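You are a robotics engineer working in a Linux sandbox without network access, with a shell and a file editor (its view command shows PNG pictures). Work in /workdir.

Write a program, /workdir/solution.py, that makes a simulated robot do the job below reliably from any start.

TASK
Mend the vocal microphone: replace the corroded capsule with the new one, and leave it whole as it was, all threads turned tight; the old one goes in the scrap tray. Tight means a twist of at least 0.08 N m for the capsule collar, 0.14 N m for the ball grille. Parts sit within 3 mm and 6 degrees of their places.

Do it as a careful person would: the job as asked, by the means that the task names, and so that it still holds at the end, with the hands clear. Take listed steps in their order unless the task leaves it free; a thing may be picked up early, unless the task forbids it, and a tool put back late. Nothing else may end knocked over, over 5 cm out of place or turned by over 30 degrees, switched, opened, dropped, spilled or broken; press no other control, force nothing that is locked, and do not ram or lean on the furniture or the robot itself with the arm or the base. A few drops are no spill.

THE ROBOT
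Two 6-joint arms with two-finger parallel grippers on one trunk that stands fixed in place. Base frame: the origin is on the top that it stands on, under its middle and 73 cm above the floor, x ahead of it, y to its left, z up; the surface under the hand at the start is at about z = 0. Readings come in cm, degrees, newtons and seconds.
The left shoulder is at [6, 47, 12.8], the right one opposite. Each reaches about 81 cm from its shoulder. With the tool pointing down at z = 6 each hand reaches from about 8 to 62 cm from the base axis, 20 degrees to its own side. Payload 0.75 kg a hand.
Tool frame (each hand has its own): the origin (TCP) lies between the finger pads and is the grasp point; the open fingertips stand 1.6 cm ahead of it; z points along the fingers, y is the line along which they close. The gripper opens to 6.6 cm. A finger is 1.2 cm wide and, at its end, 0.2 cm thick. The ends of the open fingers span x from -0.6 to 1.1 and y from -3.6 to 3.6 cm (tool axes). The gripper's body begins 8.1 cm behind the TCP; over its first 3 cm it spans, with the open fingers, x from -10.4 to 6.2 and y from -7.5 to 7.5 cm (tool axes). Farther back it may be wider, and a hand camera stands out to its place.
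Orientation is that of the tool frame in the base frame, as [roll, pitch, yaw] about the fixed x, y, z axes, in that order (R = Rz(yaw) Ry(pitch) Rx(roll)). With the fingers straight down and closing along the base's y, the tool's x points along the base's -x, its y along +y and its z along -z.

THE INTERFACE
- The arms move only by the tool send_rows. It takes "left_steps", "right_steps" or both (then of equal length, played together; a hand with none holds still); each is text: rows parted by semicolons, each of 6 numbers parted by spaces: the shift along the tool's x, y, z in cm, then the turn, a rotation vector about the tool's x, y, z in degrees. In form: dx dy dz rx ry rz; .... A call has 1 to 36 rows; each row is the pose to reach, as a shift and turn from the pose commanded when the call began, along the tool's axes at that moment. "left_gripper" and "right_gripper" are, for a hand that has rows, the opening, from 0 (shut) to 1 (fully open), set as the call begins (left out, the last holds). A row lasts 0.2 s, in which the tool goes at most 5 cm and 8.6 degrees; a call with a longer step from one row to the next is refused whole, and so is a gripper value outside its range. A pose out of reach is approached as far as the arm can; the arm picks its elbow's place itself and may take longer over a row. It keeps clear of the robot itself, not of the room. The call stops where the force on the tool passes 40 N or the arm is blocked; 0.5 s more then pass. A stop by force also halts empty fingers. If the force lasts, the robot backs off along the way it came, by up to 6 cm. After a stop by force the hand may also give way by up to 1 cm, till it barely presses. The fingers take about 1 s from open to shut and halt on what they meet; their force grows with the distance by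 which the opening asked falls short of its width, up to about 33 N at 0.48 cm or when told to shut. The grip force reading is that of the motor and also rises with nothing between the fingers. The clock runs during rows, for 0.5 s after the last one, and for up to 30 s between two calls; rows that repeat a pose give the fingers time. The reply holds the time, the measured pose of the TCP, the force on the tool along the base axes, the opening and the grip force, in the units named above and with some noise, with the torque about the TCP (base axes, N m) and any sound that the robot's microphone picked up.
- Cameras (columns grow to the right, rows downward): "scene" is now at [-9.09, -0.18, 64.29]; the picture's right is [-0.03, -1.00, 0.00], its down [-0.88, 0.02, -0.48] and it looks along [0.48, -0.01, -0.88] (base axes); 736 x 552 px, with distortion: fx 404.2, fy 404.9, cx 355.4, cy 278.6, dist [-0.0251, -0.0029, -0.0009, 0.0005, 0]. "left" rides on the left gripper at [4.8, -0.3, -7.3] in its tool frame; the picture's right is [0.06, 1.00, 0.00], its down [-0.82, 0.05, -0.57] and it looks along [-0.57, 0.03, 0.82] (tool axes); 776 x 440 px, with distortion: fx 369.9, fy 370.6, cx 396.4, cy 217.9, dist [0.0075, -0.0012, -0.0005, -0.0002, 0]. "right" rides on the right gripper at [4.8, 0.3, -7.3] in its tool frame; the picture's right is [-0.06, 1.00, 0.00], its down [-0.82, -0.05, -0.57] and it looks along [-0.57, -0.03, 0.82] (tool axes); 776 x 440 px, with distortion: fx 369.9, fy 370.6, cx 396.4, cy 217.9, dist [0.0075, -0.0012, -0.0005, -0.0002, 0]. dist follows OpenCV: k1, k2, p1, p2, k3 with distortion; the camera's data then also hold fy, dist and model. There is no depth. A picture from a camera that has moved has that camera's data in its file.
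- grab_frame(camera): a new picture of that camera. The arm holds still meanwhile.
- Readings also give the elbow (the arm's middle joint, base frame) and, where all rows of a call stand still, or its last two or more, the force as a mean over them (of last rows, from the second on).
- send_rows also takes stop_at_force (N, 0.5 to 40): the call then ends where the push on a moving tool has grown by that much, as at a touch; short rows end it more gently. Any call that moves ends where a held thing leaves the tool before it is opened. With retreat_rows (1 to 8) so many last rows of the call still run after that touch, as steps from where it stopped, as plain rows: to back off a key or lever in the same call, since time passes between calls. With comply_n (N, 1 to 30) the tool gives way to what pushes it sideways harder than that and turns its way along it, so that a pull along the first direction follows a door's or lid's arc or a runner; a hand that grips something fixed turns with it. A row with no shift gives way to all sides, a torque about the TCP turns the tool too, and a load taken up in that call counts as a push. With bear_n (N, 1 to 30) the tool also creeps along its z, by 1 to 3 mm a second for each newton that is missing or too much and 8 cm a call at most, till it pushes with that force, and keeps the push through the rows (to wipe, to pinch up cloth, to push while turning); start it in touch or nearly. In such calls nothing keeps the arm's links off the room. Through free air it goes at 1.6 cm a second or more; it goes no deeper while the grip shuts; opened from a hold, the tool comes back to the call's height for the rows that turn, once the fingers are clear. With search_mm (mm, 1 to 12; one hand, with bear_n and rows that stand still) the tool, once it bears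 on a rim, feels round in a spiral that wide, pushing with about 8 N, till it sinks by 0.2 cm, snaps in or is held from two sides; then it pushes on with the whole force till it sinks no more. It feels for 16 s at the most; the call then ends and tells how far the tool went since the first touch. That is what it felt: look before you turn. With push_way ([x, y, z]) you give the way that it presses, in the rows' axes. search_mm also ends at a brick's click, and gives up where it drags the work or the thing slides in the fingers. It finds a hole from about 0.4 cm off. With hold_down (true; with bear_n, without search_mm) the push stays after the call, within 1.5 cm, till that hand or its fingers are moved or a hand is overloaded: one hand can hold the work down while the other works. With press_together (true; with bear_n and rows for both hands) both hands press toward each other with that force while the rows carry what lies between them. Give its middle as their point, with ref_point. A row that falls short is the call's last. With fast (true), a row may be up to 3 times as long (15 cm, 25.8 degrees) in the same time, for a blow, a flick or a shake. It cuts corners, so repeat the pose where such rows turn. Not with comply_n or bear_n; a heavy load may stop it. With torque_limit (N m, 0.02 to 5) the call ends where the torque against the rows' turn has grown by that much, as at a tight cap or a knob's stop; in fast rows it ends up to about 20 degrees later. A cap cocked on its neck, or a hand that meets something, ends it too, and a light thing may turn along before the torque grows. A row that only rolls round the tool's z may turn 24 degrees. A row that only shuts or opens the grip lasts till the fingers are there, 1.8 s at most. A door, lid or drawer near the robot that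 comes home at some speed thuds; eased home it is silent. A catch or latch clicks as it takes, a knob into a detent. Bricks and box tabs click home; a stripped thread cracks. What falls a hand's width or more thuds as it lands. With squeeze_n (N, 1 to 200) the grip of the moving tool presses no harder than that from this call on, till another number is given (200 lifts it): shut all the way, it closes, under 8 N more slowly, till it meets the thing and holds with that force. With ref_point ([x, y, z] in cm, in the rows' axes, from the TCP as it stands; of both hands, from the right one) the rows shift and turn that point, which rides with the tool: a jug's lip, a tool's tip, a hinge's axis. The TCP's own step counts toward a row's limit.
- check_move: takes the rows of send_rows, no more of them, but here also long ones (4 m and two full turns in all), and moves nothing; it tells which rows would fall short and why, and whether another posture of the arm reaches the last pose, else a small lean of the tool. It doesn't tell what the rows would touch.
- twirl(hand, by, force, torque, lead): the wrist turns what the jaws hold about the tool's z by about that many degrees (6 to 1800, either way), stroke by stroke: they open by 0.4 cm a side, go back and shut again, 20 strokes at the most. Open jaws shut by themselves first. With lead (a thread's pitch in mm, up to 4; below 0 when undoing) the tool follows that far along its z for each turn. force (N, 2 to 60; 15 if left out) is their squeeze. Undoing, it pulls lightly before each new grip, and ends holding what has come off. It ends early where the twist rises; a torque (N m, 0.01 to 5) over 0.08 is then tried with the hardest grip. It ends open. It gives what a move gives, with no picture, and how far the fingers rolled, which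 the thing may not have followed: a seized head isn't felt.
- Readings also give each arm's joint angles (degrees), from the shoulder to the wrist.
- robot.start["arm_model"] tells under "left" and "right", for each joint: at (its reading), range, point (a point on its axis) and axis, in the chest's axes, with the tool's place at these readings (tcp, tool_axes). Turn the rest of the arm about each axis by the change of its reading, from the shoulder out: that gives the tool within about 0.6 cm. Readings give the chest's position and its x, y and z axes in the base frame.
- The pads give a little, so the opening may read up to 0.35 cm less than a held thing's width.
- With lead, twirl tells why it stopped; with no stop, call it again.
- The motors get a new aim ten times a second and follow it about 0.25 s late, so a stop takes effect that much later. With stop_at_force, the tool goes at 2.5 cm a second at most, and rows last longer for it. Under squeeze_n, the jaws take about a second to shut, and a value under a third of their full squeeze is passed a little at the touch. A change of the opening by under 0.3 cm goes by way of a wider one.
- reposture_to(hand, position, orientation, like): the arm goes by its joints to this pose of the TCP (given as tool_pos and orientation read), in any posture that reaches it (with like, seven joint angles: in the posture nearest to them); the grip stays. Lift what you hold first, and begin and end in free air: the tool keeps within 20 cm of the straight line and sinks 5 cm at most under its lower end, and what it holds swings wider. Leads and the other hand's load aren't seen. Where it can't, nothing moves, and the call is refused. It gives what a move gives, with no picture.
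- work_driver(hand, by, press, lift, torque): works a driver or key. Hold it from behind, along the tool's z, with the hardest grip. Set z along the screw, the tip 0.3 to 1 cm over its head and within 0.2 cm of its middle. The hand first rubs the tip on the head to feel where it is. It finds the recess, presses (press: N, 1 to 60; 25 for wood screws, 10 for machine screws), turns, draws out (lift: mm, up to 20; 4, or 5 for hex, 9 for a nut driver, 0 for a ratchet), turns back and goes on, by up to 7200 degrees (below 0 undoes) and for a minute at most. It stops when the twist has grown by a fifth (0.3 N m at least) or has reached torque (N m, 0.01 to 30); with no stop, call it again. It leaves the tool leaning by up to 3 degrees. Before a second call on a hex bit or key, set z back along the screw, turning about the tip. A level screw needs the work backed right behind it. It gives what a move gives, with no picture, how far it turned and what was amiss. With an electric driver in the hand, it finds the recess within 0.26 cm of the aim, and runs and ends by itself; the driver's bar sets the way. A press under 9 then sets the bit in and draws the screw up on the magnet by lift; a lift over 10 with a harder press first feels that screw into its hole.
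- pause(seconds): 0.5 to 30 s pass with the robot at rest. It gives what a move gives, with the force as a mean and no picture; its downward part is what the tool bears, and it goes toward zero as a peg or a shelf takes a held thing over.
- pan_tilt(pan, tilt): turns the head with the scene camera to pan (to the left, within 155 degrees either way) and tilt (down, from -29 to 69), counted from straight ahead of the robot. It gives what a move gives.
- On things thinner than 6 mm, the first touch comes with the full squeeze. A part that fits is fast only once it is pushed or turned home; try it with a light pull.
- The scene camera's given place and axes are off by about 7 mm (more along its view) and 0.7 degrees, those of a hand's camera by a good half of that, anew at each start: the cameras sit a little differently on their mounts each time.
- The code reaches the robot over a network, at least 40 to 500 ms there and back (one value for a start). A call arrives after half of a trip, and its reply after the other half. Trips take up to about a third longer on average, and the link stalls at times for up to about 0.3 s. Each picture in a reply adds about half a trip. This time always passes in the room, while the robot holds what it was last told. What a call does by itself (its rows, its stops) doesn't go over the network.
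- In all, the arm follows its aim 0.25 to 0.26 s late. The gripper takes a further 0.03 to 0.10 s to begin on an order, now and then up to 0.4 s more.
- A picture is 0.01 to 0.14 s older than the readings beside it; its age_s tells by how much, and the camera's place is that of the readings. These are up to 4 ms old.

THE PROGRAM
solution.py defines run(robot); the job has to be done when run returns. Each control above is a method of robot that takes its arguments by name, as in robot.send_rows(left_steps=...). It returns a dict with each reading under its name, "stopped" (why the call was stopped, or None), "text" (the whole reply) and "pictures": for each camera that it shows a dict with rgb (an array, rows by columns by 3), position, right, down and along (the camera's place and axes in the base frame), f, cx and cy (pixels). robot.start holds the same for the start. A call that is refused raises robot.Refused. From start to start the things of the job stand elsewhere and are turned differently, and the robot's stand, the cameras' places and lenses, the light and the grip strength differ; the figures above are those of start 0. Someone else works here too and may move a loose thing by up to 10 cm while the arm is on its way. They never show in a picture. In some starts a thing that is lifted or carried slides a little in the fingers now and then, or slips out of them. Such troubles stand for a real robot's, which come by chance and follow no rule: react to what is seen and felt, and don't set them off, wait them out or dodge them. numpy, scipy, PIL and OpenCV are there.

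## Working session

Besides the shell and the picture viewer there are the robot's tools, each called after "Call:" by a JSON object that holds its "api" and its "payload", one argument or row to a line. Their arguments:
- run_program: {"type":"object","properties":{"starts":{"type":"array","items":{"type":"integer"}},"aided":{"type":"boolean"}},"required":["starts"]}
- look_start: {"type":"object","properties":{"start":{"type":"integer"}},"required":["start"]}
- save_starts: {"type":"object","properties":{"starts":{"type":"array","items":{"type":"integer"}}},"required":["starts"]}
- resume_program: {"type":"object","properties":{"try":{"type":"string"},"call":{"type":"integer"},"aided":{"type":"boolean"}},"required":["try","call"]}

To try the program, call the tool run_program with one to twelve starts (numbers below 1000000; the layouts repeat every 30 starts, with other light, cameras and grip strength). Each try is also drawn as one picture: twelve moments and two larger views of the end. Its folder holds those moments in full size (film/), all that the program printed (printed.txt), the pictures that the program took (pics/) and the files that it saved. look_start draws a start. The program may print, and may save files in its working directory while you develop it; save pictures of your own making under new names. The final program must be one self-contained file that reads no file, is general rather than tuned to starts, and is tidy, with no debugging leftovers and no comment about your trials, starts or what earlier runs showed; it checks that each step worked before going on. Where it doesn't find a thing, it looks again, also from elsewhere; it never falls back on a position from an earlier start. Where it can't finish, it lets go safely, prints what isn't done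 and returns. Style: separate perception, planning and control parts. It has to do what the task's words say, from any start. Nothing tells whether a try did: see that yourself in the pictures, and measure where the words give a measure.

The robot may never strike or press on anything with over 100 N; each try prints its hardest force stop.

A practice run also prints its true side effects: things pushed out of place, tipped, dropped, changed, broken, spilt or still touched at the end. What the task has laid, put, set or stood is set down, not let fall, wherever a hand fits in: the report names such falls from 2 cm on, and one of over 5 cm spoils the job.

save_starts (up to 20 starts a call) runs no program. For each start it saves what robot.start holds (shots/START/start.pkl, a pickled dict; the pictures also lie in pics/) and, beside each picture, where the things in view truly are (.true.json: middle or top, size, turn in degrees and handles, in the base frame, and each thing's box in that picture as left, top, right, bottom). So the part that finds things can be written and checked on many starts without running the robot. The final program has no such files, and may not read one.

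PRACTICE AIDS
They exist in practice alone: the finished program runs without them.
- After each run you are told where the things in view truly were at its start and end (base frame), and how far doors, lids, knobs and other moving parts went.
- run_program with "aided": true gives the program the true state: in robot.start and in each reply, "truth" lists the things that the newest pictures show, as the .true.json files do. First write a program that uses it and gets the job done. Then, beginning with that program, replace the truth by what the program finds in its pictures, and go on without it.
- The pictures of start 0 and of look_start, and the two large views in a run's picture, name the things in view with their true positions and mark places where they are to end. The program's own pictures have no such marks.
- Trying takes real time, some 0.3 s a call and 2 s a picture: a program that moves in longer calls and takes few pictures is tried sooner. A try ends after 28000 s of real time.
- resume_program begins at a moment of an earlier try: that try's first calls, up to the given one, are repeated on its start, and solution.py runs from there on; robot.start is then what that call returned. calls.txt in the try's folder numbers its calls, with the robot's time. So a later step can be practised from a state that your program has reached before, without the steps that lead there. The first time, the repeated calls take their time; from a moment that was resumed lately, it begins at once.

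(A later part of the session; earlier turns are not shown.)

View /workdir/dev/v.png

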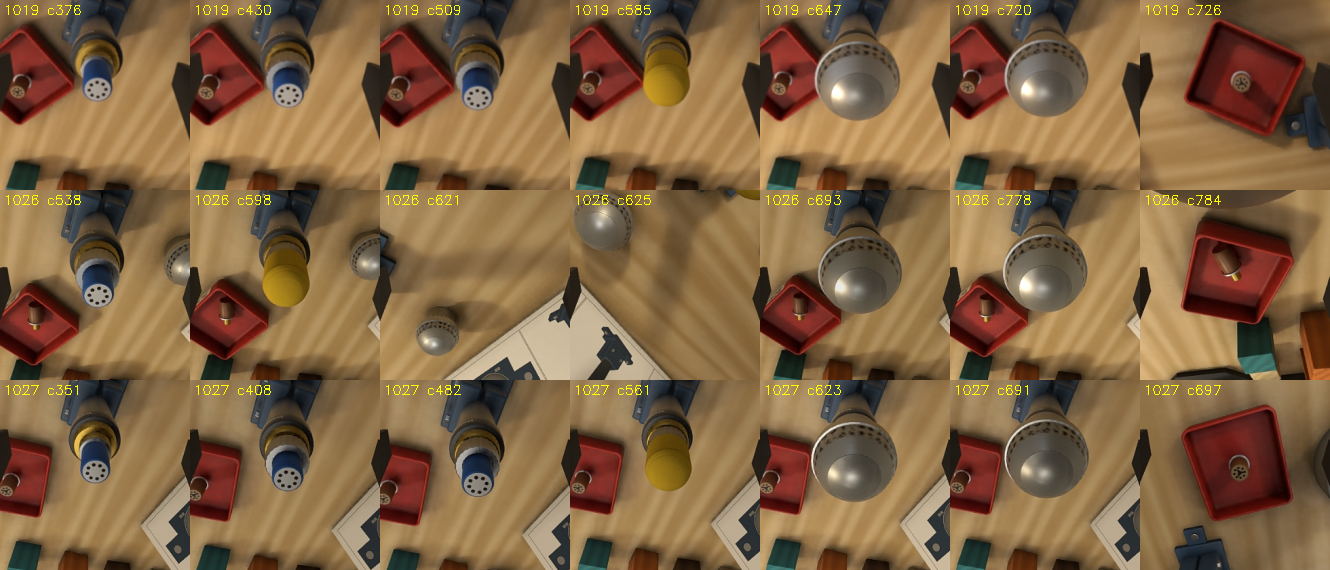

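Call:
{"api": "run_program", "payload": {
  "starts": [83100,83101,83102,83104,83105,83106,83107,83108,83115,83120,83125,83129],
  "aided": false
}}

```text
start 83100: the program ran to its end; ended at 1049 s after 723 calls; force stops 0; side effects: none; picture: runs/057_start83100/film.png
truly, at the start (base frame, cm): new capsule middle [20.2, 18.7, 2.0], turned 160.0 degrees; ball grille middle [19.8, 0.0, 15.1], turned -90.0 degrees; scrap tray top [18.8, -13.9, 0.4], turned -82.0 degrees; extra long block middle [40.8, -35.5, 5.3], turned -91.0 degrees; diffuser leaflet middle [56.7, -52.0, 13.3], turned -90.0 degrees; microphone leaflet middle [48.1, 2.4, 13.3], turned -85.0 degrees; short block middle [32.8, -35.5, 1.5], turned -91.0 degrees; diffuser frame middle [27.3, -52.0, 1.6], turned -90.0 degrees; long block middle [24.8, -35.5, 4.0], turned -83.0 degrees; extra long block middle [32.8, -27.5, 5.3], turned -85.0 degrees; capsule stand middle [16.8, 13.0, 1.3], turned -90.0 degrees; short block middle [40.8, -27.5, 1.5], turned -94.0 degrees; long block middle [24.8, -27.5, 4.0], turned -94.0 degrees; medium block middle [24.8, -68.5, 2.8], turned -99.0 degrees; short block middle [16.8, -35.5, 1.5], turned -83.0 degrees; medium block middle [16.8, -27.5, 2.8], turned -88.0 degrees
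truly, at the end (base frame, cm): ball grille middle [19.8, 0.0, 15.1], turned -2.0 degrees; corroded capsule middle [17.9, -11.4, 1.4], turned 165.0 degrees; scrap tray top [18.8, -13.9, 0.4], turned -82.0 degrees; capsule stand middle [16.8, 13.0, 1.3], turned -90.0 degrees; extra long block middle [40.8, -35.5, 5.3], turned -91.0 degrees; diffuser leaflet middle [56.7, -52.0, 13.3], turned -90.0 degrees; short block middle [32.8, -35.5, 1.5], turned -91.0 degrees; diffuser frame middle [27.3, -52.0, 1.6], turned -90.0 degrees; long block middle [24.8, -35.5, 4.0], turned -83.0 degrees; extra long block middle [32.8, -27.5, 5.3], turned -85.0 degrees; short block middle [40.8, -27.5, 1.5], turned -94.0 degrees; long block middle [24.8, -27.5, 4.0], turned -94.0 degrees; medium block middle [24.8, -68.5, 2.8], turned -99.0 degrees; short block middle [16.8, -35.5, 1.5], turned -83.0 degrees; medium block middle [16.8, -27.5, 2.8], turned -88.0 degrees; microphone leaflet middle [48.1, 2.4, 13.3], turned -85.0 degrees
The capsule collar is turned tight with 0.44 N m.
The ball grille is turned tight with 0.63 N m.
The microphone is mended and the corroded capsule is in the scrap tray.

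start 83101: the program ran to its end; ended at 1182 s after 701 calls; force stops 0; side effects: none; picture: runs/057_start83101/film.png
truly, at the start (base frame, cm): new capsule middle [14.5, 26.0, 2.0], turned 81.0 degrees; ball grille middle [14.8, 5.0, 15.1], turned -90.0 degrees; scrap tray top [16.8, -10.4, 0.4], turned -73.0 degrees; diffuser leaflet middle [51.7, -47.0, 13.3], turned -90.0 degrees; diffuser frame middle [22.3, -47.0, 1.6], turned -90.0 degrees; extra long block middle [35.8, -30.5, 5.3], turned -91.0 degrees; long block middle [19.8, -30.5, 4.0], turned -83.0 degrees; short block middle [27.8, -30.5, 1.5], turned -91.0 degrees; microphone leaflet middle [40.5, 13.5, 13.3], turned -81.0 degrees; medium block middle [19.8, -63.5, 2.8], turned -99.0 degrees; extra long block middle [27.8, -22.5, 5.3], turned -85.0 degrees; long block middle [19.8, -22.5, 4.0], turned -94.0 degrees; short block middle [11.8, -30.5, 1.5], turned -83.0 degrees; short block middle [35.8, -22.5, 1.5], turned -94.0 degrees; medium block middle [11.8, -22.5, 2.8], turned -88.0 degrees; capsule stand middle [11.8, 18.0, 1.3], turned -90.0 degrees
truly, at the end (base frame, cm): ball grille middle [14.8, 5.0, 15.1], turned -21.0 degrees; corroded capsule middle [17.1, -10.8, 2.4], turned -89.0 degrees; scrap tray top [16.8, -10.4, 0.4], turned -73.0 degrees; capsule stand middle [11.8, 18.0, 1.3], turned -90.0 degrees; microphone leaflet middle [40.5, 13.5, 13.3], turned -81.0 degrees; diffuser leaflet middle [51.7, -47.0, 13.3], turned -90.0 degrees; diffuser frame middle [22.3, -47.0, 1.6], turned -90.0 degrees; extra long block middle [35.8, -30.5, 5.3], turned -91.0 degrees; long block middle [19.8, -30.5, 4.0], turned -83.0 degrees; short block middle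 [27.8, -30.5, 1.5], turned -91.0 degrees; medium block middle [19.8, -63.5, 2.8], turned -99.0 degrees; extra long block middle [27.8, -22.5, 5.3], turned -85.0 degrees; long block middle [19.8, -22.5, 4.0], turned -94.0 degrees; short block middle [11.8, -30.5, 1.5], turned -83.0 degrees; scrap tray middle [16.8, -10.4, 1.4], turned -73.0 degrees; short block middle [35.8, -22.5, 1.5], turned -94.0 degrees
Setback: the new capsule isn't where it was
The capsule collar is turned tight with 0.32 N m.
The ball grille is turned tight with 0.48 N m.
The microphone is mended and the corroded capsule is in the scrap tray.

start 83102: the program ran to its end; ended at 990 s after 730 calls; force stops 0; side effects: none; picture: runs/057_start83102/film.png
truly, at the start (base frame, cm): new capsule middle [27.3, 12.2, 2.0], turned 9.0 degrees; ball grille middle [19.8, 0.0, 15.1], turned -90.0 degrees; scrap tray top [17.7, -14.0, 0.4], turned -90.0 degrees; extra long block middle [40.8, -35.5, 5.3], turned -91.0 degrees; diffuser leaflet middle [56.7, -52.0, 13.3], turned -90.0 degrees; microphone leaflet middle [41.1, -2.4, 13.3], turned -91.0 degrees; short block middle [32.8, -35.5, 1.5], turned -91.0 degrees; capsule stand middle [16.8, 13.0, 1.3], turned -90.0 degrees; diffuser frame middle [27.3, -52.0, 1.6], turned -90.0 degrees; long block middle [24.8, -35.5, 4.0], turned -83.0 degrees; extra long block middle [32.8, -27.5, 5.3], turned -85.0 degrees; short block middle [40.8, -27.5, 1.5], turned -94.0 degrees; long block middle [24.8, -27.5, 4.0], turned -94.0 degrees; medium block middle [24.8, -68.5, 2.8], turned -99.0 degrees; scrap tray middle [17.7, -14.0, 1.4], turned -90.0 degrees; short block middle [16.8, -35.5, 1.5], turned -83.0 degrees
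truly, at the end (base frame, cm): ball grille middle [19.8, 0.0, 15.1], turned -58.0 degrees; corroded capsule middle [17.9, -12.2, 1.4], turned 26.0 degrees; scrap tray top [17.8, -14.0, 0.4], turned -90.0 degrees; capsule stand middle [16.8, 13.0, 1.3], turned -90.0 degrees; extra long block middle [40.8, -35.5, 5.3], turned -91.0 degrees; diffuser leaflet middle [56.7, -52.0, 13.3], turned -90.0 degrees; short block middle [32.8, -35.5, 1.5], turned -91.0 degrees; diffuser frame middle [27.3, -52.0, 1.6], turned -90.0 degrees; long block middle [24.8, -35.5, 4.0], turned -83.0 degrees; extra long block middle [32.8, -27.5, 5.3], turned -85.0 degrees; short block middle [40.8, -27.5, 1.5], turned -94.0 degrees; long block middle [24.8, -27.5, 4.0], turned -94.0 degrees; medium block middle [24.8, -68.5, 2.8], turned -99.0 degrees; short block middle [16.8, -35.5, 1.5], turned -83.0 degrees; microphone leaflet middle [41.1, -2.4, 13.3], turned -91.0 degrees; medium block middle [16.8, -27.5, 2.8], turned -88.0 degrees
The capsule collar is turned tight with 0.44 N m.
Setback: the ball grille isn't where it was
The ball grille is turned tight with 0.70 N m.
The microphone is mended and the corroded capsule is in the scrap tray.

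start 83104: the program ran to its end; ended at 1135 s after 674 calls; force stops 0; side effects: none; picture: runs/057_start83104/film.png
truly, at the start (base frame, cm): new capsule middle [3.8, 15.9, 2.0], turned -147.0 degrees; ball grille middle [14.8, 5.0, 15.1], turned -90.0 degrees; scrap tray top [12.2, -13.0, 0.4], turned -98.0 degrees; diffuser leaflet middle [51.7, -47.0, 13.3], turned -90.0 degrees; microphone leaflet middle [37.4, 8.4, 13.3], turned -89.0 degrees; extra long block middle [35.8, -30.5, 5.3], turned -91.0 degrees; diffuser frame middle [22.3, -47.0, 1.6], turned -90.0 degrees; short block middle [27.8, -30.5, 1.5], turned -91.0 degrees; long block middle [19.8, -30.5, 4.0], turned -83.0 degrees; capsule stand middle [11.8, 18.0, 1.3], turned -90.0 degrees; extra long block middle [27.8, -22.5, 5.3], turned -85.0 degrees; medium block middle [19.8, -63.5, 2.8], turned -99.0 degrees; short block middle [35.8, -22.5, 1.5], turned -94.0 degrees; long block middle [19.8, -22.5, 4.0], turned -94.0 degrees; short block middle [11.8, -30.5, 1.5], turned -83.0 degrees
truly, at the end (base frame, cm): ball grille middle [14.8, 5.0, 15.1], turned -102.0 degrees; corroded capsule middle [12.6, -10.9, 1.4], turned 155.0 degrees; scrap tray top [12.2, -13.3, 0.4], turned -98.0 degrees; diffuser leaflet middle [51.7, -47.0, 13.3], turned -90.0 degrees; capsule stand middle [11.8, 18.0, 1.3], turned -90.0 degrees; microphone leaflet middle [37.4, 8.4, 13.3], turned -89.0 degrees; extra long block middle [35.8, -30.5, 5.3], turned -91.0 degrees; diffuser frame middle [22.3, -47.0, 1.6], turned -90.0 degrees; short block middle [27.8, -30.5, 1.5], turned -91.0 degrees; long block middle [19.8, -30.5, 4.0], turned -83.0 degrees; extra long block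 middle [27.8, -22.5, 5.3], turned -85.0 degrees; medium block middle [19.8, -63.5, 2.8], turned -99.0 degrees; short block middle [35.8, -22.5, 1.5], turned -94.0 degrees; long block middle [19.8, -22.5, 4.0], turned -94.0 degrees; short block middle [11.8, -30.5, 1.5], turned -83.0 degrees; scrap tray middle [12.2, -13.3, 1.4], turned -98.0 degrees
The capsule collar is turned tight with 0.33 N m.
The ball grille is turned tight with 0.49 N m.
The microphone is mended and the corroded capsule is in the scrap tray.

start 83105: the program ran to its end; ended at 1098 s after 713 calls; force stops 0; side effects: none; picture: runs/057_start83105/film.png
truly, at the start (base frame, cm): new capsule middle [20.0, 7.8, 2.0], turned 36.0 degrees; ball grille middle [19.8, 0.0, 15.1], turned -90.0 degrees; scrap tray top [24.0, -10.5, 0.4], turned -77.0 degrees; long block middle [24.8, -35.5, 4.0], turned -83.0 degrees; microphone leaflet middle [48.1, 10.2, 13.3], turned -70.0 degrees; extra long block middle [40.8, -35.5, 5.3], turned -91.0 degrees; diffuser frame middle [27.3, -52.0, 1.6], turned -90.0 degrees; capsule stand middle [16.8, 13.0, 1.3], turned -90.0 degrees; short block middle [32.8, -35.5, 1.5], turned -91.0 degrees; extra long block middle [32.8, -27.5, 5.3], turned -85.0 degrees; long block middle [24.8, -27.5, 4.0], turned -94.0 degrees; short block middle [16.8, -35.5, 1.5], turned -83.0 degrees; diffuser leaflet middle [56.7, -52.0, 13.3], turned -90.0 degrees; medium block middle [24.8, -68.5, 2.8], turned -99.0 degrees; scrap tray middle [24.0, -10.5, 1.4], turned -77.0 degrees; medium block middle [16.8, -27.5, 2.8], turned -88.0 degrees
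truly, at the end (base frame, cm): ball grille middle [19.8, 0.0, 15.1], turned -91.0 degrees; corroded capsule middle [25.1, -8.1, 1.4], turned 128.0 degrees; scrap tray top [24.0, -10.5, 0.4], turned -77.0 degrees; capsule stand middle [16.8, 13.0, 1.3], turned -90.0 degrees; long block middle [24.8, -35.5, 4.0], turned -83.0 degrees; extra long block middle [40.8, -35.5, 5.3], turned -91.0 degrees; diffuser frame middle [27.3, -52.0, 1.6], turned -90.0 degrees; short block middle [32.8, -35.5, 1.5], turned -91.0 degrees; extra long block middle [32.8, -27.5, 5.3], turned -85.0 degrees; long block middle [24.8, -27.5, 4.0], turned -94.0 degrees; short block middle [16.8, -35.5, 1.5], turned -83.0 degrees; diffuser leaflet middle [56.7, -52.0, 13.3], turned -90.0 degrees; microphone leaflet middle [48.1, 10.2, 13.3], turned -70.0 degrees; medium block middle [24.8, -68.5, 2.8], turned -99.0 degrees; medium block middle [16.8, -27.5, 2.8], turned -88.0 degrees; short block middle [40.8, -27.5, 1.5], turned -94.0 degrees
The capsule collar is turned tight with 0.32 N m.
The ball grille is turned tight with 0.66 N m.
The microphone is mended and the corroded capsule is in the scrap tray.

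start 83106: the program ran to its end; ended at 904 s after 691 calls; force stops 0; side effects: none; picture: runs/057_start83106/film.png
truly, at the start (base frame, cm): new capsule middle [19.1, 19.0, 2.0], turned 78.0 degrees; ball grille middle [14.8, 5.0, 15.1], turned -90.0 degrees; scrap tray top [10.4, -12.3, 0.4], turned -72.0 degrees; diffuser leaflet middle [51.7, -47.0, 13.3], turned -90.0 degrees; extra long block middle [35.8, -30.5, 5.3], turned -91.0 degrees; diffuser frame middle [22.3, -47.0, 1.6], turned -90.0 degrees; microphone leaflet middle [46.7, 9.6, 13.3], turned -76.0 degrees; long block middle [19.8, -30.5, 4.0], turned -83.0 degrees; short block middle [27.8, -30.5, 1.5], turned -91.0 degrees; medium block middle [19.8, -63.5, 2.8], turned -99.0 degrees; capsule stand middle [11.8, 18.0, 1.3], turned -90.0 degrees; extra long block middle [27.8, -22.5, 5.3], turned -85.0 degrees; long block middle [19.8, -22.5, 4.0], turned -94.0 degrees; short block middle [11.8, -30.5, 1.5], turned -83.0 degrees; short block middle [35.8, -22.5, 1.5], turned -94.0 degrees; medium block middle [11.8, -22.5, 2.8], turned -88.0 degrees
truly, at the end (base frame, cm): ball grille middle [14.8, 5.0, 15.1], turned -18.0 degrees; corroded capsule middle [10.4, -9.7, 1.4], turned 151.0 degrees; scrap tray top [10.5, -12.4, 0.4], turned -72.0 degrees; capsule stand middle [11.8, 18.0, 1.3], turned -90.0 degrees; diffuser leaflet middle [51.7, -47.0, 13.3], turned -90.0 degrees; extra long block middle [35.8, -30.5, 5.3], turned -91.0 degrees; diffuser frame middle [22.3, -47.0, 1.6], turned -90.0 degrees; long block middle [19.8, -30.5, 4.0], turned -83.0 degrees; short block middle [27.8, -30.5, 1.5], turned -91.0 degrees; microphone leaflet middle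 [46.7, 9.6, 13.3], turned -76.0 degrees; medium block middle [19.8, -63.5, 2.8], turned -99.0 degrees; extra long block middle [27.8, -22.5, 5.3], turned -85.0 degrees; long block middle [19.8, -22.5, 4.0], turned -94.0 degrees; short block middle [11.8, -30.5, 1.5], turned -83.0 degrees; short block middle [35.8, -22.5, 1.5], turned -94.0 degrees; scrap tray middle [10.5, -12.4, 1.4], turned -72.0 degrees
The capsule collar is turned tight with 0.49 N m.
The ball grille is turned tight with 0.44 N m.
The microphone is mended and the corroded capsule is in the scrap tray.

start 83107: the program ran to its end; ended at 1199 s after 742 calls; force stops 0; side effects: none; picture: runs/057_start83107/film.png
truly, at the start (base frame, cm): new capsule middle [12.6, 16.5, 2.0], turned 77.0 degrees; ball grille middle [19.8, 0.0, 15.1], turned -90.0 degrees; scrap tray top [24.0, -10.9, 0.4], turned -54.0 degrees; extra long block middle [40.8, -35.5, 5.3], turned -91.0 degrees; diffuser leaflet middle [56.7, -52.0, 13.3], turned -90.0 degrees; short block middle [32.8, -35.5, 1.5], turned -91.0 degrees; diffuser frame middle [27.3, -52.0, 1.6], turned -90.0 degrees; microphone leaflet middle [49.1, 1.5, 13.3], turned -92.0 degrees; long block middle [24.8, -35.5, 4.0], turned -83.0 degrees; extra long block middle [32.8, -27.5, 5.3], turned -85.0 degrees; capsule stand middle [16.8, 13.0, 1.3], turned -90.0 degrees; short block middle [40.8, -27.5, 1.5], turned -94.0 degrees; long block middle [24.8, -27.5, 4.0], turned -94.0 degrees; medium block middle [24.8, -68.5, 2.8], turned -99.0 degrees; short block middle [16.8, -35.5, 1.5], turned -83.0 degrees; medium block middle [16.8, -27.5, 2.8], turned -88.0 degrees
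truly, at the end (base frame, cm): ball grille middle [19.8, 0.0, 15.1], turned 178.0 degrees; corroded capsule middle [23.6, -7.7, 1.4], turned 160.0 degrees; scrap tray top [24.1, -11.0, 0.4], turned -54.0 degrees; capsule stand middle [16.8, 13.0, 1.3], turned -90.0 degrees; extra long block middle [40.8, -35.5, 5.3], turned -91.0 degrees; diffuser leaflet middle [56.7, -52.0, 13.3], turned -90.0 degrees; short block middle [32.8, -35.5, 1.5], turned -91.0 degrees; diffuser frame middle [27.3, -52.0, 1.6], turned -90.0 degrees; long block middle [24.8, -35.5, 4.0], turned -83.0 degrees; extra long block middle [32.8, -27.5, 5.3], turned -85.0 degrees; short block middle [40.8, -27.5, 1.5], turned -94.0 degrees; long block middle [24.8, -27.5, 4.0], turned -94.0 degrees; medium block middle [24.8, -68.5, 2.8], turned -99.0 degrees; short block middle [16.8, -35.5, 1.5], turned -83.0 degrees; microphone leaflet middle [49.1, 1.5, 13.3], turned -92.0 degrees; medium block middle [16.8, -27.5, 2.8], turned -88.0 degrees
The capsule collar is turned tight with 0.36 N m.
Setback: the ball grille isn't where it was
The ball grille is turned tight with 0.50 N m.
The microphone is mended and the corroded capsule is in the scrap tray.

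start 83108: the program ran to its end; ended at 1086 s after 702 calls; force stops 0; side effects: none; picture: runs/057_start83108/film.png
truly, at the start (base frame, cm): new capsule middle [16.3, 17.1, 2.0], turned 74.0 degrees; ball grille middle [19.8, 10.0, 15.1], turned -90.0 degrees; scrap tray top [12.6, -1.2, 0.4], turned -65.0 degrees; diffuser frame middle [27.3, -42.0, 1.6], turned -90.0 degrees; medium block middle [24.8, -58.5, 2.8], turned -99.0 degrees; microphone leaflet middle [42.6, 9.9, 13.3], turned -90.0 degrees; capsule stand middle [16.8, 23.0, 1.3], turned -90.0 degrees; diffuser leaflet middle [56.7, -42.0, 13.3], turned -90.0 degrees; long block middle [24.8, -25.5, 4.0], turned -83.0 degrees; extra long block middle [40.8, -25.5, 5.3], turned -91.0 degrees; short block middle [32.8, -25.5, 1.5], turned -91.0 degrees; short block middle [16.8, -25.5, 1.5], turned -83.0 degrees; extra long block middle [32.8, -17.5, 5.3], turned -85.0 degrees; long block middle [24.8, -17.5, 4.0], turned -94.0 degrees; medium block middle [16.8, -17.5, 2.8], turned -88.0 degrees; short block middle [40.8, -17.5, 1.5], turned -94.0 degrees
truly, at the end (base frame, cm): ball grille middle [19.8, 10.0, 15.1], turned 4.0 degrees; corroded capsule middle [12.6, -1.3, 2.4], turned -90.0 degrees; scrap tray top [12.6, -1.2, 0.4], turned -65.0 degrees; capsule stand middle [16.8, 23.0, 1.3], turned -90.0 degrees; microphone leaflet middle [42.6, 9.9, 13.3], turned -90.0 degrees; diffuser frame middle [27.3, -42.0, 1.6], turned -90.0 degrees; medium block middle [24.8, -58.5, 2.8], turned -99.0 degrees; scrap tray middle [12.6, -1.2, 1.4], turned -65.0 degrees; diffuser leaflet middle [56.7, -42.0, 13.3], turned -90.0 degrees; long block middle [24.8,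 -25.5, 4.0], turned -83.0 degrees; extra long block middle [40.8, -25.5, 5.3], turned -91.0 degrees; short block middle [32.8, -25.5, 1.5], turned -91.0 degrees; short block middle [16.8, -25.5, 1.5], turned -83.0 degrees; extra long block middle [32.8, -17.5, 5.3], turned -85.0 degrees; long block middle [24.8, -17.5, 4.0], turned -94.0 degrees; medium block middle [16.8, -17.5, 2.8], turned -88.0 degrees
The capsule collar is turned tight with 0.33 N m.
Setback: the ball grille isn't where it was
The ball grille is turned tight with 0.48 N m.
The microphone is mended and the corroded capsule is in the scrap tray.

start 83115: the program ran to its end; ended at 1144 s after 705 calls; force stops 0; side effects: none; picture: runs/057_start83115/film.png
truly, at the start (base frame, cm): new capsule middle [12.7, 12.6, 2.0], turned -15.0 degrees; ball grille middle [14.8, 5.0, 15.1], turned -90.0 degrees; scrap tray top [17.4, -11.9, 0.4], turned -58.0 degrees; microphone leaflet middle [39.9, 15.5, 13.3], turned -95.0 degrees; diffuser leaflet middle [51.7, -47.0, 13.3], turned -90.0 degrees; extra long block middle [35.8, -30.5, 5.3], turned -91.0 degrees; diffuser frame middle [22.3, -47.0, 1.6], turned -90.0 degrees; capsule stand middle [11.8, 18.0, 1.3], turned -90.0 degrees; short block middle [27.8, -30.5, 1.5], turned -91.0 degrees; long block middle [19.8, -30.5, 4.0], turned -83.0 degrees; extra long block middle [27.8, -22.5, 5.3], turned -85.0 degrees; medium block middle [19.8, -63.5, 2.8], turned -99.0 degrees; short block middle [35.8, -22.5, 1.5], turned -94.0 degrees; long block middle [19.8, -22.5, 4.0], turned -94.0 degrees; short block middle [11.8, -30.5, 1.5], turned -83.0 degrees; scrap tray middle [17.4, -11.9, 1.4], turned -58.0 degrees
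truly, at the end (base frame, cm): ball grille middle [14.8, 5.0, 15.1], turned 142.0 degrees; corroded capsule middle [18.7, -8.6, 1.4], turned 23.0 degrees; scrap tray top [17.5, -12.0, 0.4], turned -58.0 degrees; diffuser leaflet middle [51.7, -47.0, 13.3], turned -90.0 degrees; capsule stand middle [11.8, 18.0, 1.3], turned -90.0 degrees; microphone leaflet middle [39.9, 15.5, 13.3], turned -95.0 degrees; extra long block middle [35.8, -30.5, 5.3], turned -91.0 degrees; diffuser frame middle [22.3, -47.0, 1.6], turned -90.0 degrees; short block middle [27.8, -30.5, 1.5], turned -91.0 degrees; long block middle [19.8, -30.5, 4.0], turned -83.0 degrees; extra long block middle [27.8, -22.5, 5.3], turned -85.0 degrees; medium block middle [19.8, -63.5, 2.8], turned -99.0 degrees; short block middle [35.8, -22.5, 1.5], turned -94.0 degrees; long block middle [19.8, -22.5, 4.0], turned -94.0 degrees; scrap tray middle [17.5, -12.0, 1.4], turned -58.0 degrees; short block middle [11.8, -30.5, 1.5], turned -83.0 degrees
The capsule collar is turned tight with 0.38 N m.
The ball grille is turned tight with 0.44 N m.
The microphone is mended and the corroded capsule is in the scrap tray.

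start 83120: the program ran to its end; ended at 1020 s after 719 calls; force stops 0; side effects: none; picture: runs/057_start83120/film.png
truly, at the start (base frame, cm): new capsule middle [20.0, 7.1, 2.0], turned 12.0 degrees; ball grille middle [19.8, 0.0, 15.1], turned -90.0 degrees; scrap tray top [18.1, -12.4, 0.4], turned -107.0 degrees; extra long block middle [40.8, -35.5, 5.3], turned -91.0 degrees; diffuser leaflet middle [56.7, -52.0, 13.3], turned -90.0 degrees; microphone leaflet middle [47.1, 9.6, 13.3], turned -94.0 degrees; capsule stand middle [16.8, 13.0, 1.3], turned -90.0 degrees; short block middle [32.8, -35.5, 1.5], turned -91.0 degrees; diffuser frame middle [27.3, -52.0, 1.6], turned -90.0 degrees; long block middle [24.8, -35.5, 4.0], turned -83.0 degrees; extra long block middle [32.8, -27.5, 5.3], turned -85.0 degrees; short block middle [40.8, -27.5, 1.5], turned -94.0 degrees; long block middle [24.8, -27.5, 4.0], turned -94.0 degrees; medium block middle [24.8, -68.5, 2.8], turned -99.0 degrees; short block middle [16.8, -35.5, 1.5], turned -83.0 degrees; scrap tray middle [18.1, -12.4, 1.4], turned -107.0 degrees
truly, at the end (base frame, cm): ball grille middle [19.8, 0.0, 15.1], turned -73.0 degrees; corroded capsule middle [17.8, -10.1, 1.4], turned 156.0 degrees; scrap tray top [18.2, -12.5, 0.4], turned -107.0 degrees; capsule stand middle [16.8, 13.0, 1.3], turned -90.0 degrees; extra long block middle [40.8, -35.5, 5.3], turned -91.0 degrees; diffuser leaflet middle [56.7, -52.0, 13.3], turned -90.0 degrees; short block middle [32.8, -35.5, 1.5], turned -91.0 degrees; diffuser frame middle [27.3, -52.0, 1.6], turned -90.0 degrees; long block middle [24.8, -35.5, 4.0], turned -83.0 degrees; extra long block middle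 [32.8, -27.5, 5.3], turned -85.0 degrees; short block middle [40.8, -27.5, 1.5], turned -94.0 degrees; long block middle [24.8, -27.5, 4.0], turned -94.0 degrees; microphone leaflet middle [47.1, 9.6, 13.3], turned -94.0 degrees; medium block middle [24.8, -68.5, 2.8], turned -99.0 degrees; short block middle [16.8, -35.5, 1.5], turned -83.0 degrees; medium block middle [16.8, -27.5, 2.8], turned -88.0 degrees
The capsule collar is turned tight with 0.37 N m.
The ball grille is turned tight with 0.47 N m.
The microphone is mended and the corroded capsule is in the scrap tray.

start 83125: the program ran to its end; ended at 980 s after 678 calls; force stops 0; side effects: none; picture: runs/057_start83125/film.png
truly, at the start (base frame, cm): new capsule middle [12.5, 0.0, 2.0], turned -77.0 degrees; ball grille middle [14.8, 5.0, 15.1], turned -90.0 degrees; scrap tray top [15.7, -12.2, 0.4], turned -98.0 degrees; diffuser leaflet middle [51.7, -47.0, 13.3], turned -90.0 degrees; microphone leaflet middle [40.5, 13.9, 13.3], turned -86.0 degrees; extra long block middle [35.8, -30.5, 5.3], turned -91.0 degrees; diffuser frame middle [22.3, -47.0, 1.6], turned -90.0 degrees; capsule stand middle [11.8, 18.0, 1.3], turned -90.0 degrees; short block middle [27.8, -30.5, 1.5], turned -91.0 degrees; long block middle [19.8, -30.5, 4.0], turned -83.0 degrees; extra long block middle [27.8, -22.5, 5.3], turned -85.0 degrees; short block middle [35.8, -22.5, 1.5], turned -94.0 degrees; medium block middle [19.8, -63.5, 2.8], turned -99.0 degrees; long block middle [19.8, -22.5, 4.0], turned -94.0 degrees; short block middle [11.8, -30.5, 1.5], turned -83.0 degrees; scrap tray middle [15.7, -12.2, 1.4], turned -98.0 degrees
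truly, at the end (base frame, cm): ball grille middle [14.8, 5.0, 15.1], turned -42.0 degrees; corroded capsule middle [14.1, -9.9, 1.4], turned -177.0 degrees; scrap tray top [15.8, -12.3, 0.4], turned -98.0 degrees; diffuser leaflet middle [51.7, -47.0, 13.3], turned -90.0 degrees; capsule stand middle [11.8, 18.0, 1.3], turned -90.0 degrees; microphone leaflet middle [40.5, 13.9, 13.3], turned -86.0 degrees; extra long block middle [35.8, -30.5, 5.3], turned -91.0 degrees; diffuser frame middle [22.3, -47.0, 1.6], turned -90.0 degrees; short block middle [27.8, -30.5, 1.5], turned -91.0 degrees; long block middle [19.8, -30.5, 4.0], turned -83.0 degrees; extra long block middle [27.8, -22.5, 5.3], turned -85.0 degrees; short block middle [35.8, -22.5, 1.5], turned -94.0 degrees; medium block middle [19.8, -63.5, 2.8], turned -99.0 degrees; long block middle [19.8, -22.5, 4.0], turned -94.0 degrees; scrap tray middle [15.8, -12.3, 1.4], turned -98.0 degrees; short block middle [11.8, -30.5, 1.5], turned -83.0 degrees
The capsule collar is turned tight with 0.34 N m.
The ball grille is turned tight with 0.60 N m.
The microphone is mended and the corroded capsule is in the scrap tray.

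start 83129: the program ran to its end; ended at 862 s after 676 calls; force stops 0; side effects: none; picture: runs/057_start83129/film.png
truly, at the start (base frame, cm): new capsule middle [18.2, 29.0, 2.0], turned -72.0 degrees; ball grille middle [19.8, 10.0, 15.1], turned -90.0 degrees; scrap tray top [14.6, 1.2, 0.4], turned -53.0 degrees; diffuser frame middle [27.3, -42.0, 1.6], turned -90.0 degrees; medium block middle [24.8, -58.5, 2.8], turned -99.0 degrees; diffuser leaflet middle [56.7, -42.0, 13.3], turned -90.0 degrees; long block middle [24.8, -25.5, 4.0], turned -83.0 degrees; extra long block middle [40.8, -25.5, 5.3], turned -91.0 degrees; microphone leaflet middle [45.1, 18.7, 13.3], turned -98.0 degrees; short block middle [32.8, -25.5, 1.5], turned -91.0 degrees; short block middle [16.8, -25.5, 1.5], turned -83.0 degrees; extra long block middle [32.8, -17.5, 5.3], turned -85.0 degrees; long block middle [24.8, -17.5, 4.0], turned -94.0 degrees; capsule stand middle [16.8, 23.0, 1.3], turned -90.0 degrees; medium block middle [16.8, -17.5, 2.8], turned -88.0 degrees; short block middle [40.8, -17.5, 1.5], turned -94.0 degrees
truly, at the end (base frame, cm): ball grille middle [19.8, 10.0, 15.1], turned 1.0 degrees; corroded capsule middle [14.8, 0.9, 2.4], turned -90.0 degrees; scrap tray top [14.6, 1.1, 0.4], turned -53.0 degrees; capsule stand middle [16.8, 23.0, 1.3], turned -90.0 degrees; scrap tray middle [14.6, 1.1, 1.4], turned -53.0 degrees; diffuser frame middle [27.3, -42.0, 1.6], turned -90.0 degrees; microphone leaflet middle [45.1, 18.7, 13.3], turned -98.0 degrees; medium block middle [24.8, -58.5, 2.8], turned -99.0 degrees; diffuser leaflet middle [56.7, -42.0, 13.3], turned -90.0 degrees; long block middle [24.8, -25.5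, 4.0], turned -83.0 degrees; extra long block middle [40.8, -25.5, 5.3], turned -91.0 degrees; short block middle [32.8, -25.5, 1.5], turned -91.0 degrees; short block middle [16.8, -25.5, 1.5], turned -83.0 degrees; extra long block middle [32.8, -17.5, 5.3], turned -85.0 degrees; long block middle [24.8, -17.5, 4.0], turned -94.0 degrees; medium block middle [16.8, -17.5, 2.8], turned -88.0 degrees
The capsule collar is turned tight with 0.33 N m.
The ball grille is turned tight with 0.47 N m.
The microphone is mended and the corroded capsule is in the scrap tray.
```

```bash
cd /workdir && cp solution.py dev/final_057.py && python3 dev/sheet.py dev/v.png runs/057_start* && cmp solution.py runs/057_start83100/solution.py && echo same file; grep -h "tight" runs/057_start*/printed.txt | awk '{print $3,$8}' | sort | awk '{if(!($1 in a))a[$1]=$2; b[$1]=$2} END{for(k in a)print k,a[k],b[k]}'; grep -c Setback runs/057_start*/printed.txt
```

```text
same file
grille 0.44 0.70
collar 0.32 0.49
runs/057_start83100/printed.txt:0
runs/057_start83101/printed.txt:1
runs/057_start83102/printed.txt:1
runs/057_start83104/printed.txt:0
runs/057_start83105/printed.txt:0
runs/057_start83106/printed.txt:0
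runs/057_start83107/printed.txt:1
runs/057_start83108/printed.txt:1
runs/057_start83115/printed.txt:0
runs/057_start83120/printed.txt:0
runs/057_start83125/printed.txt:0
runs/057_start83129/printed.txt:0
```

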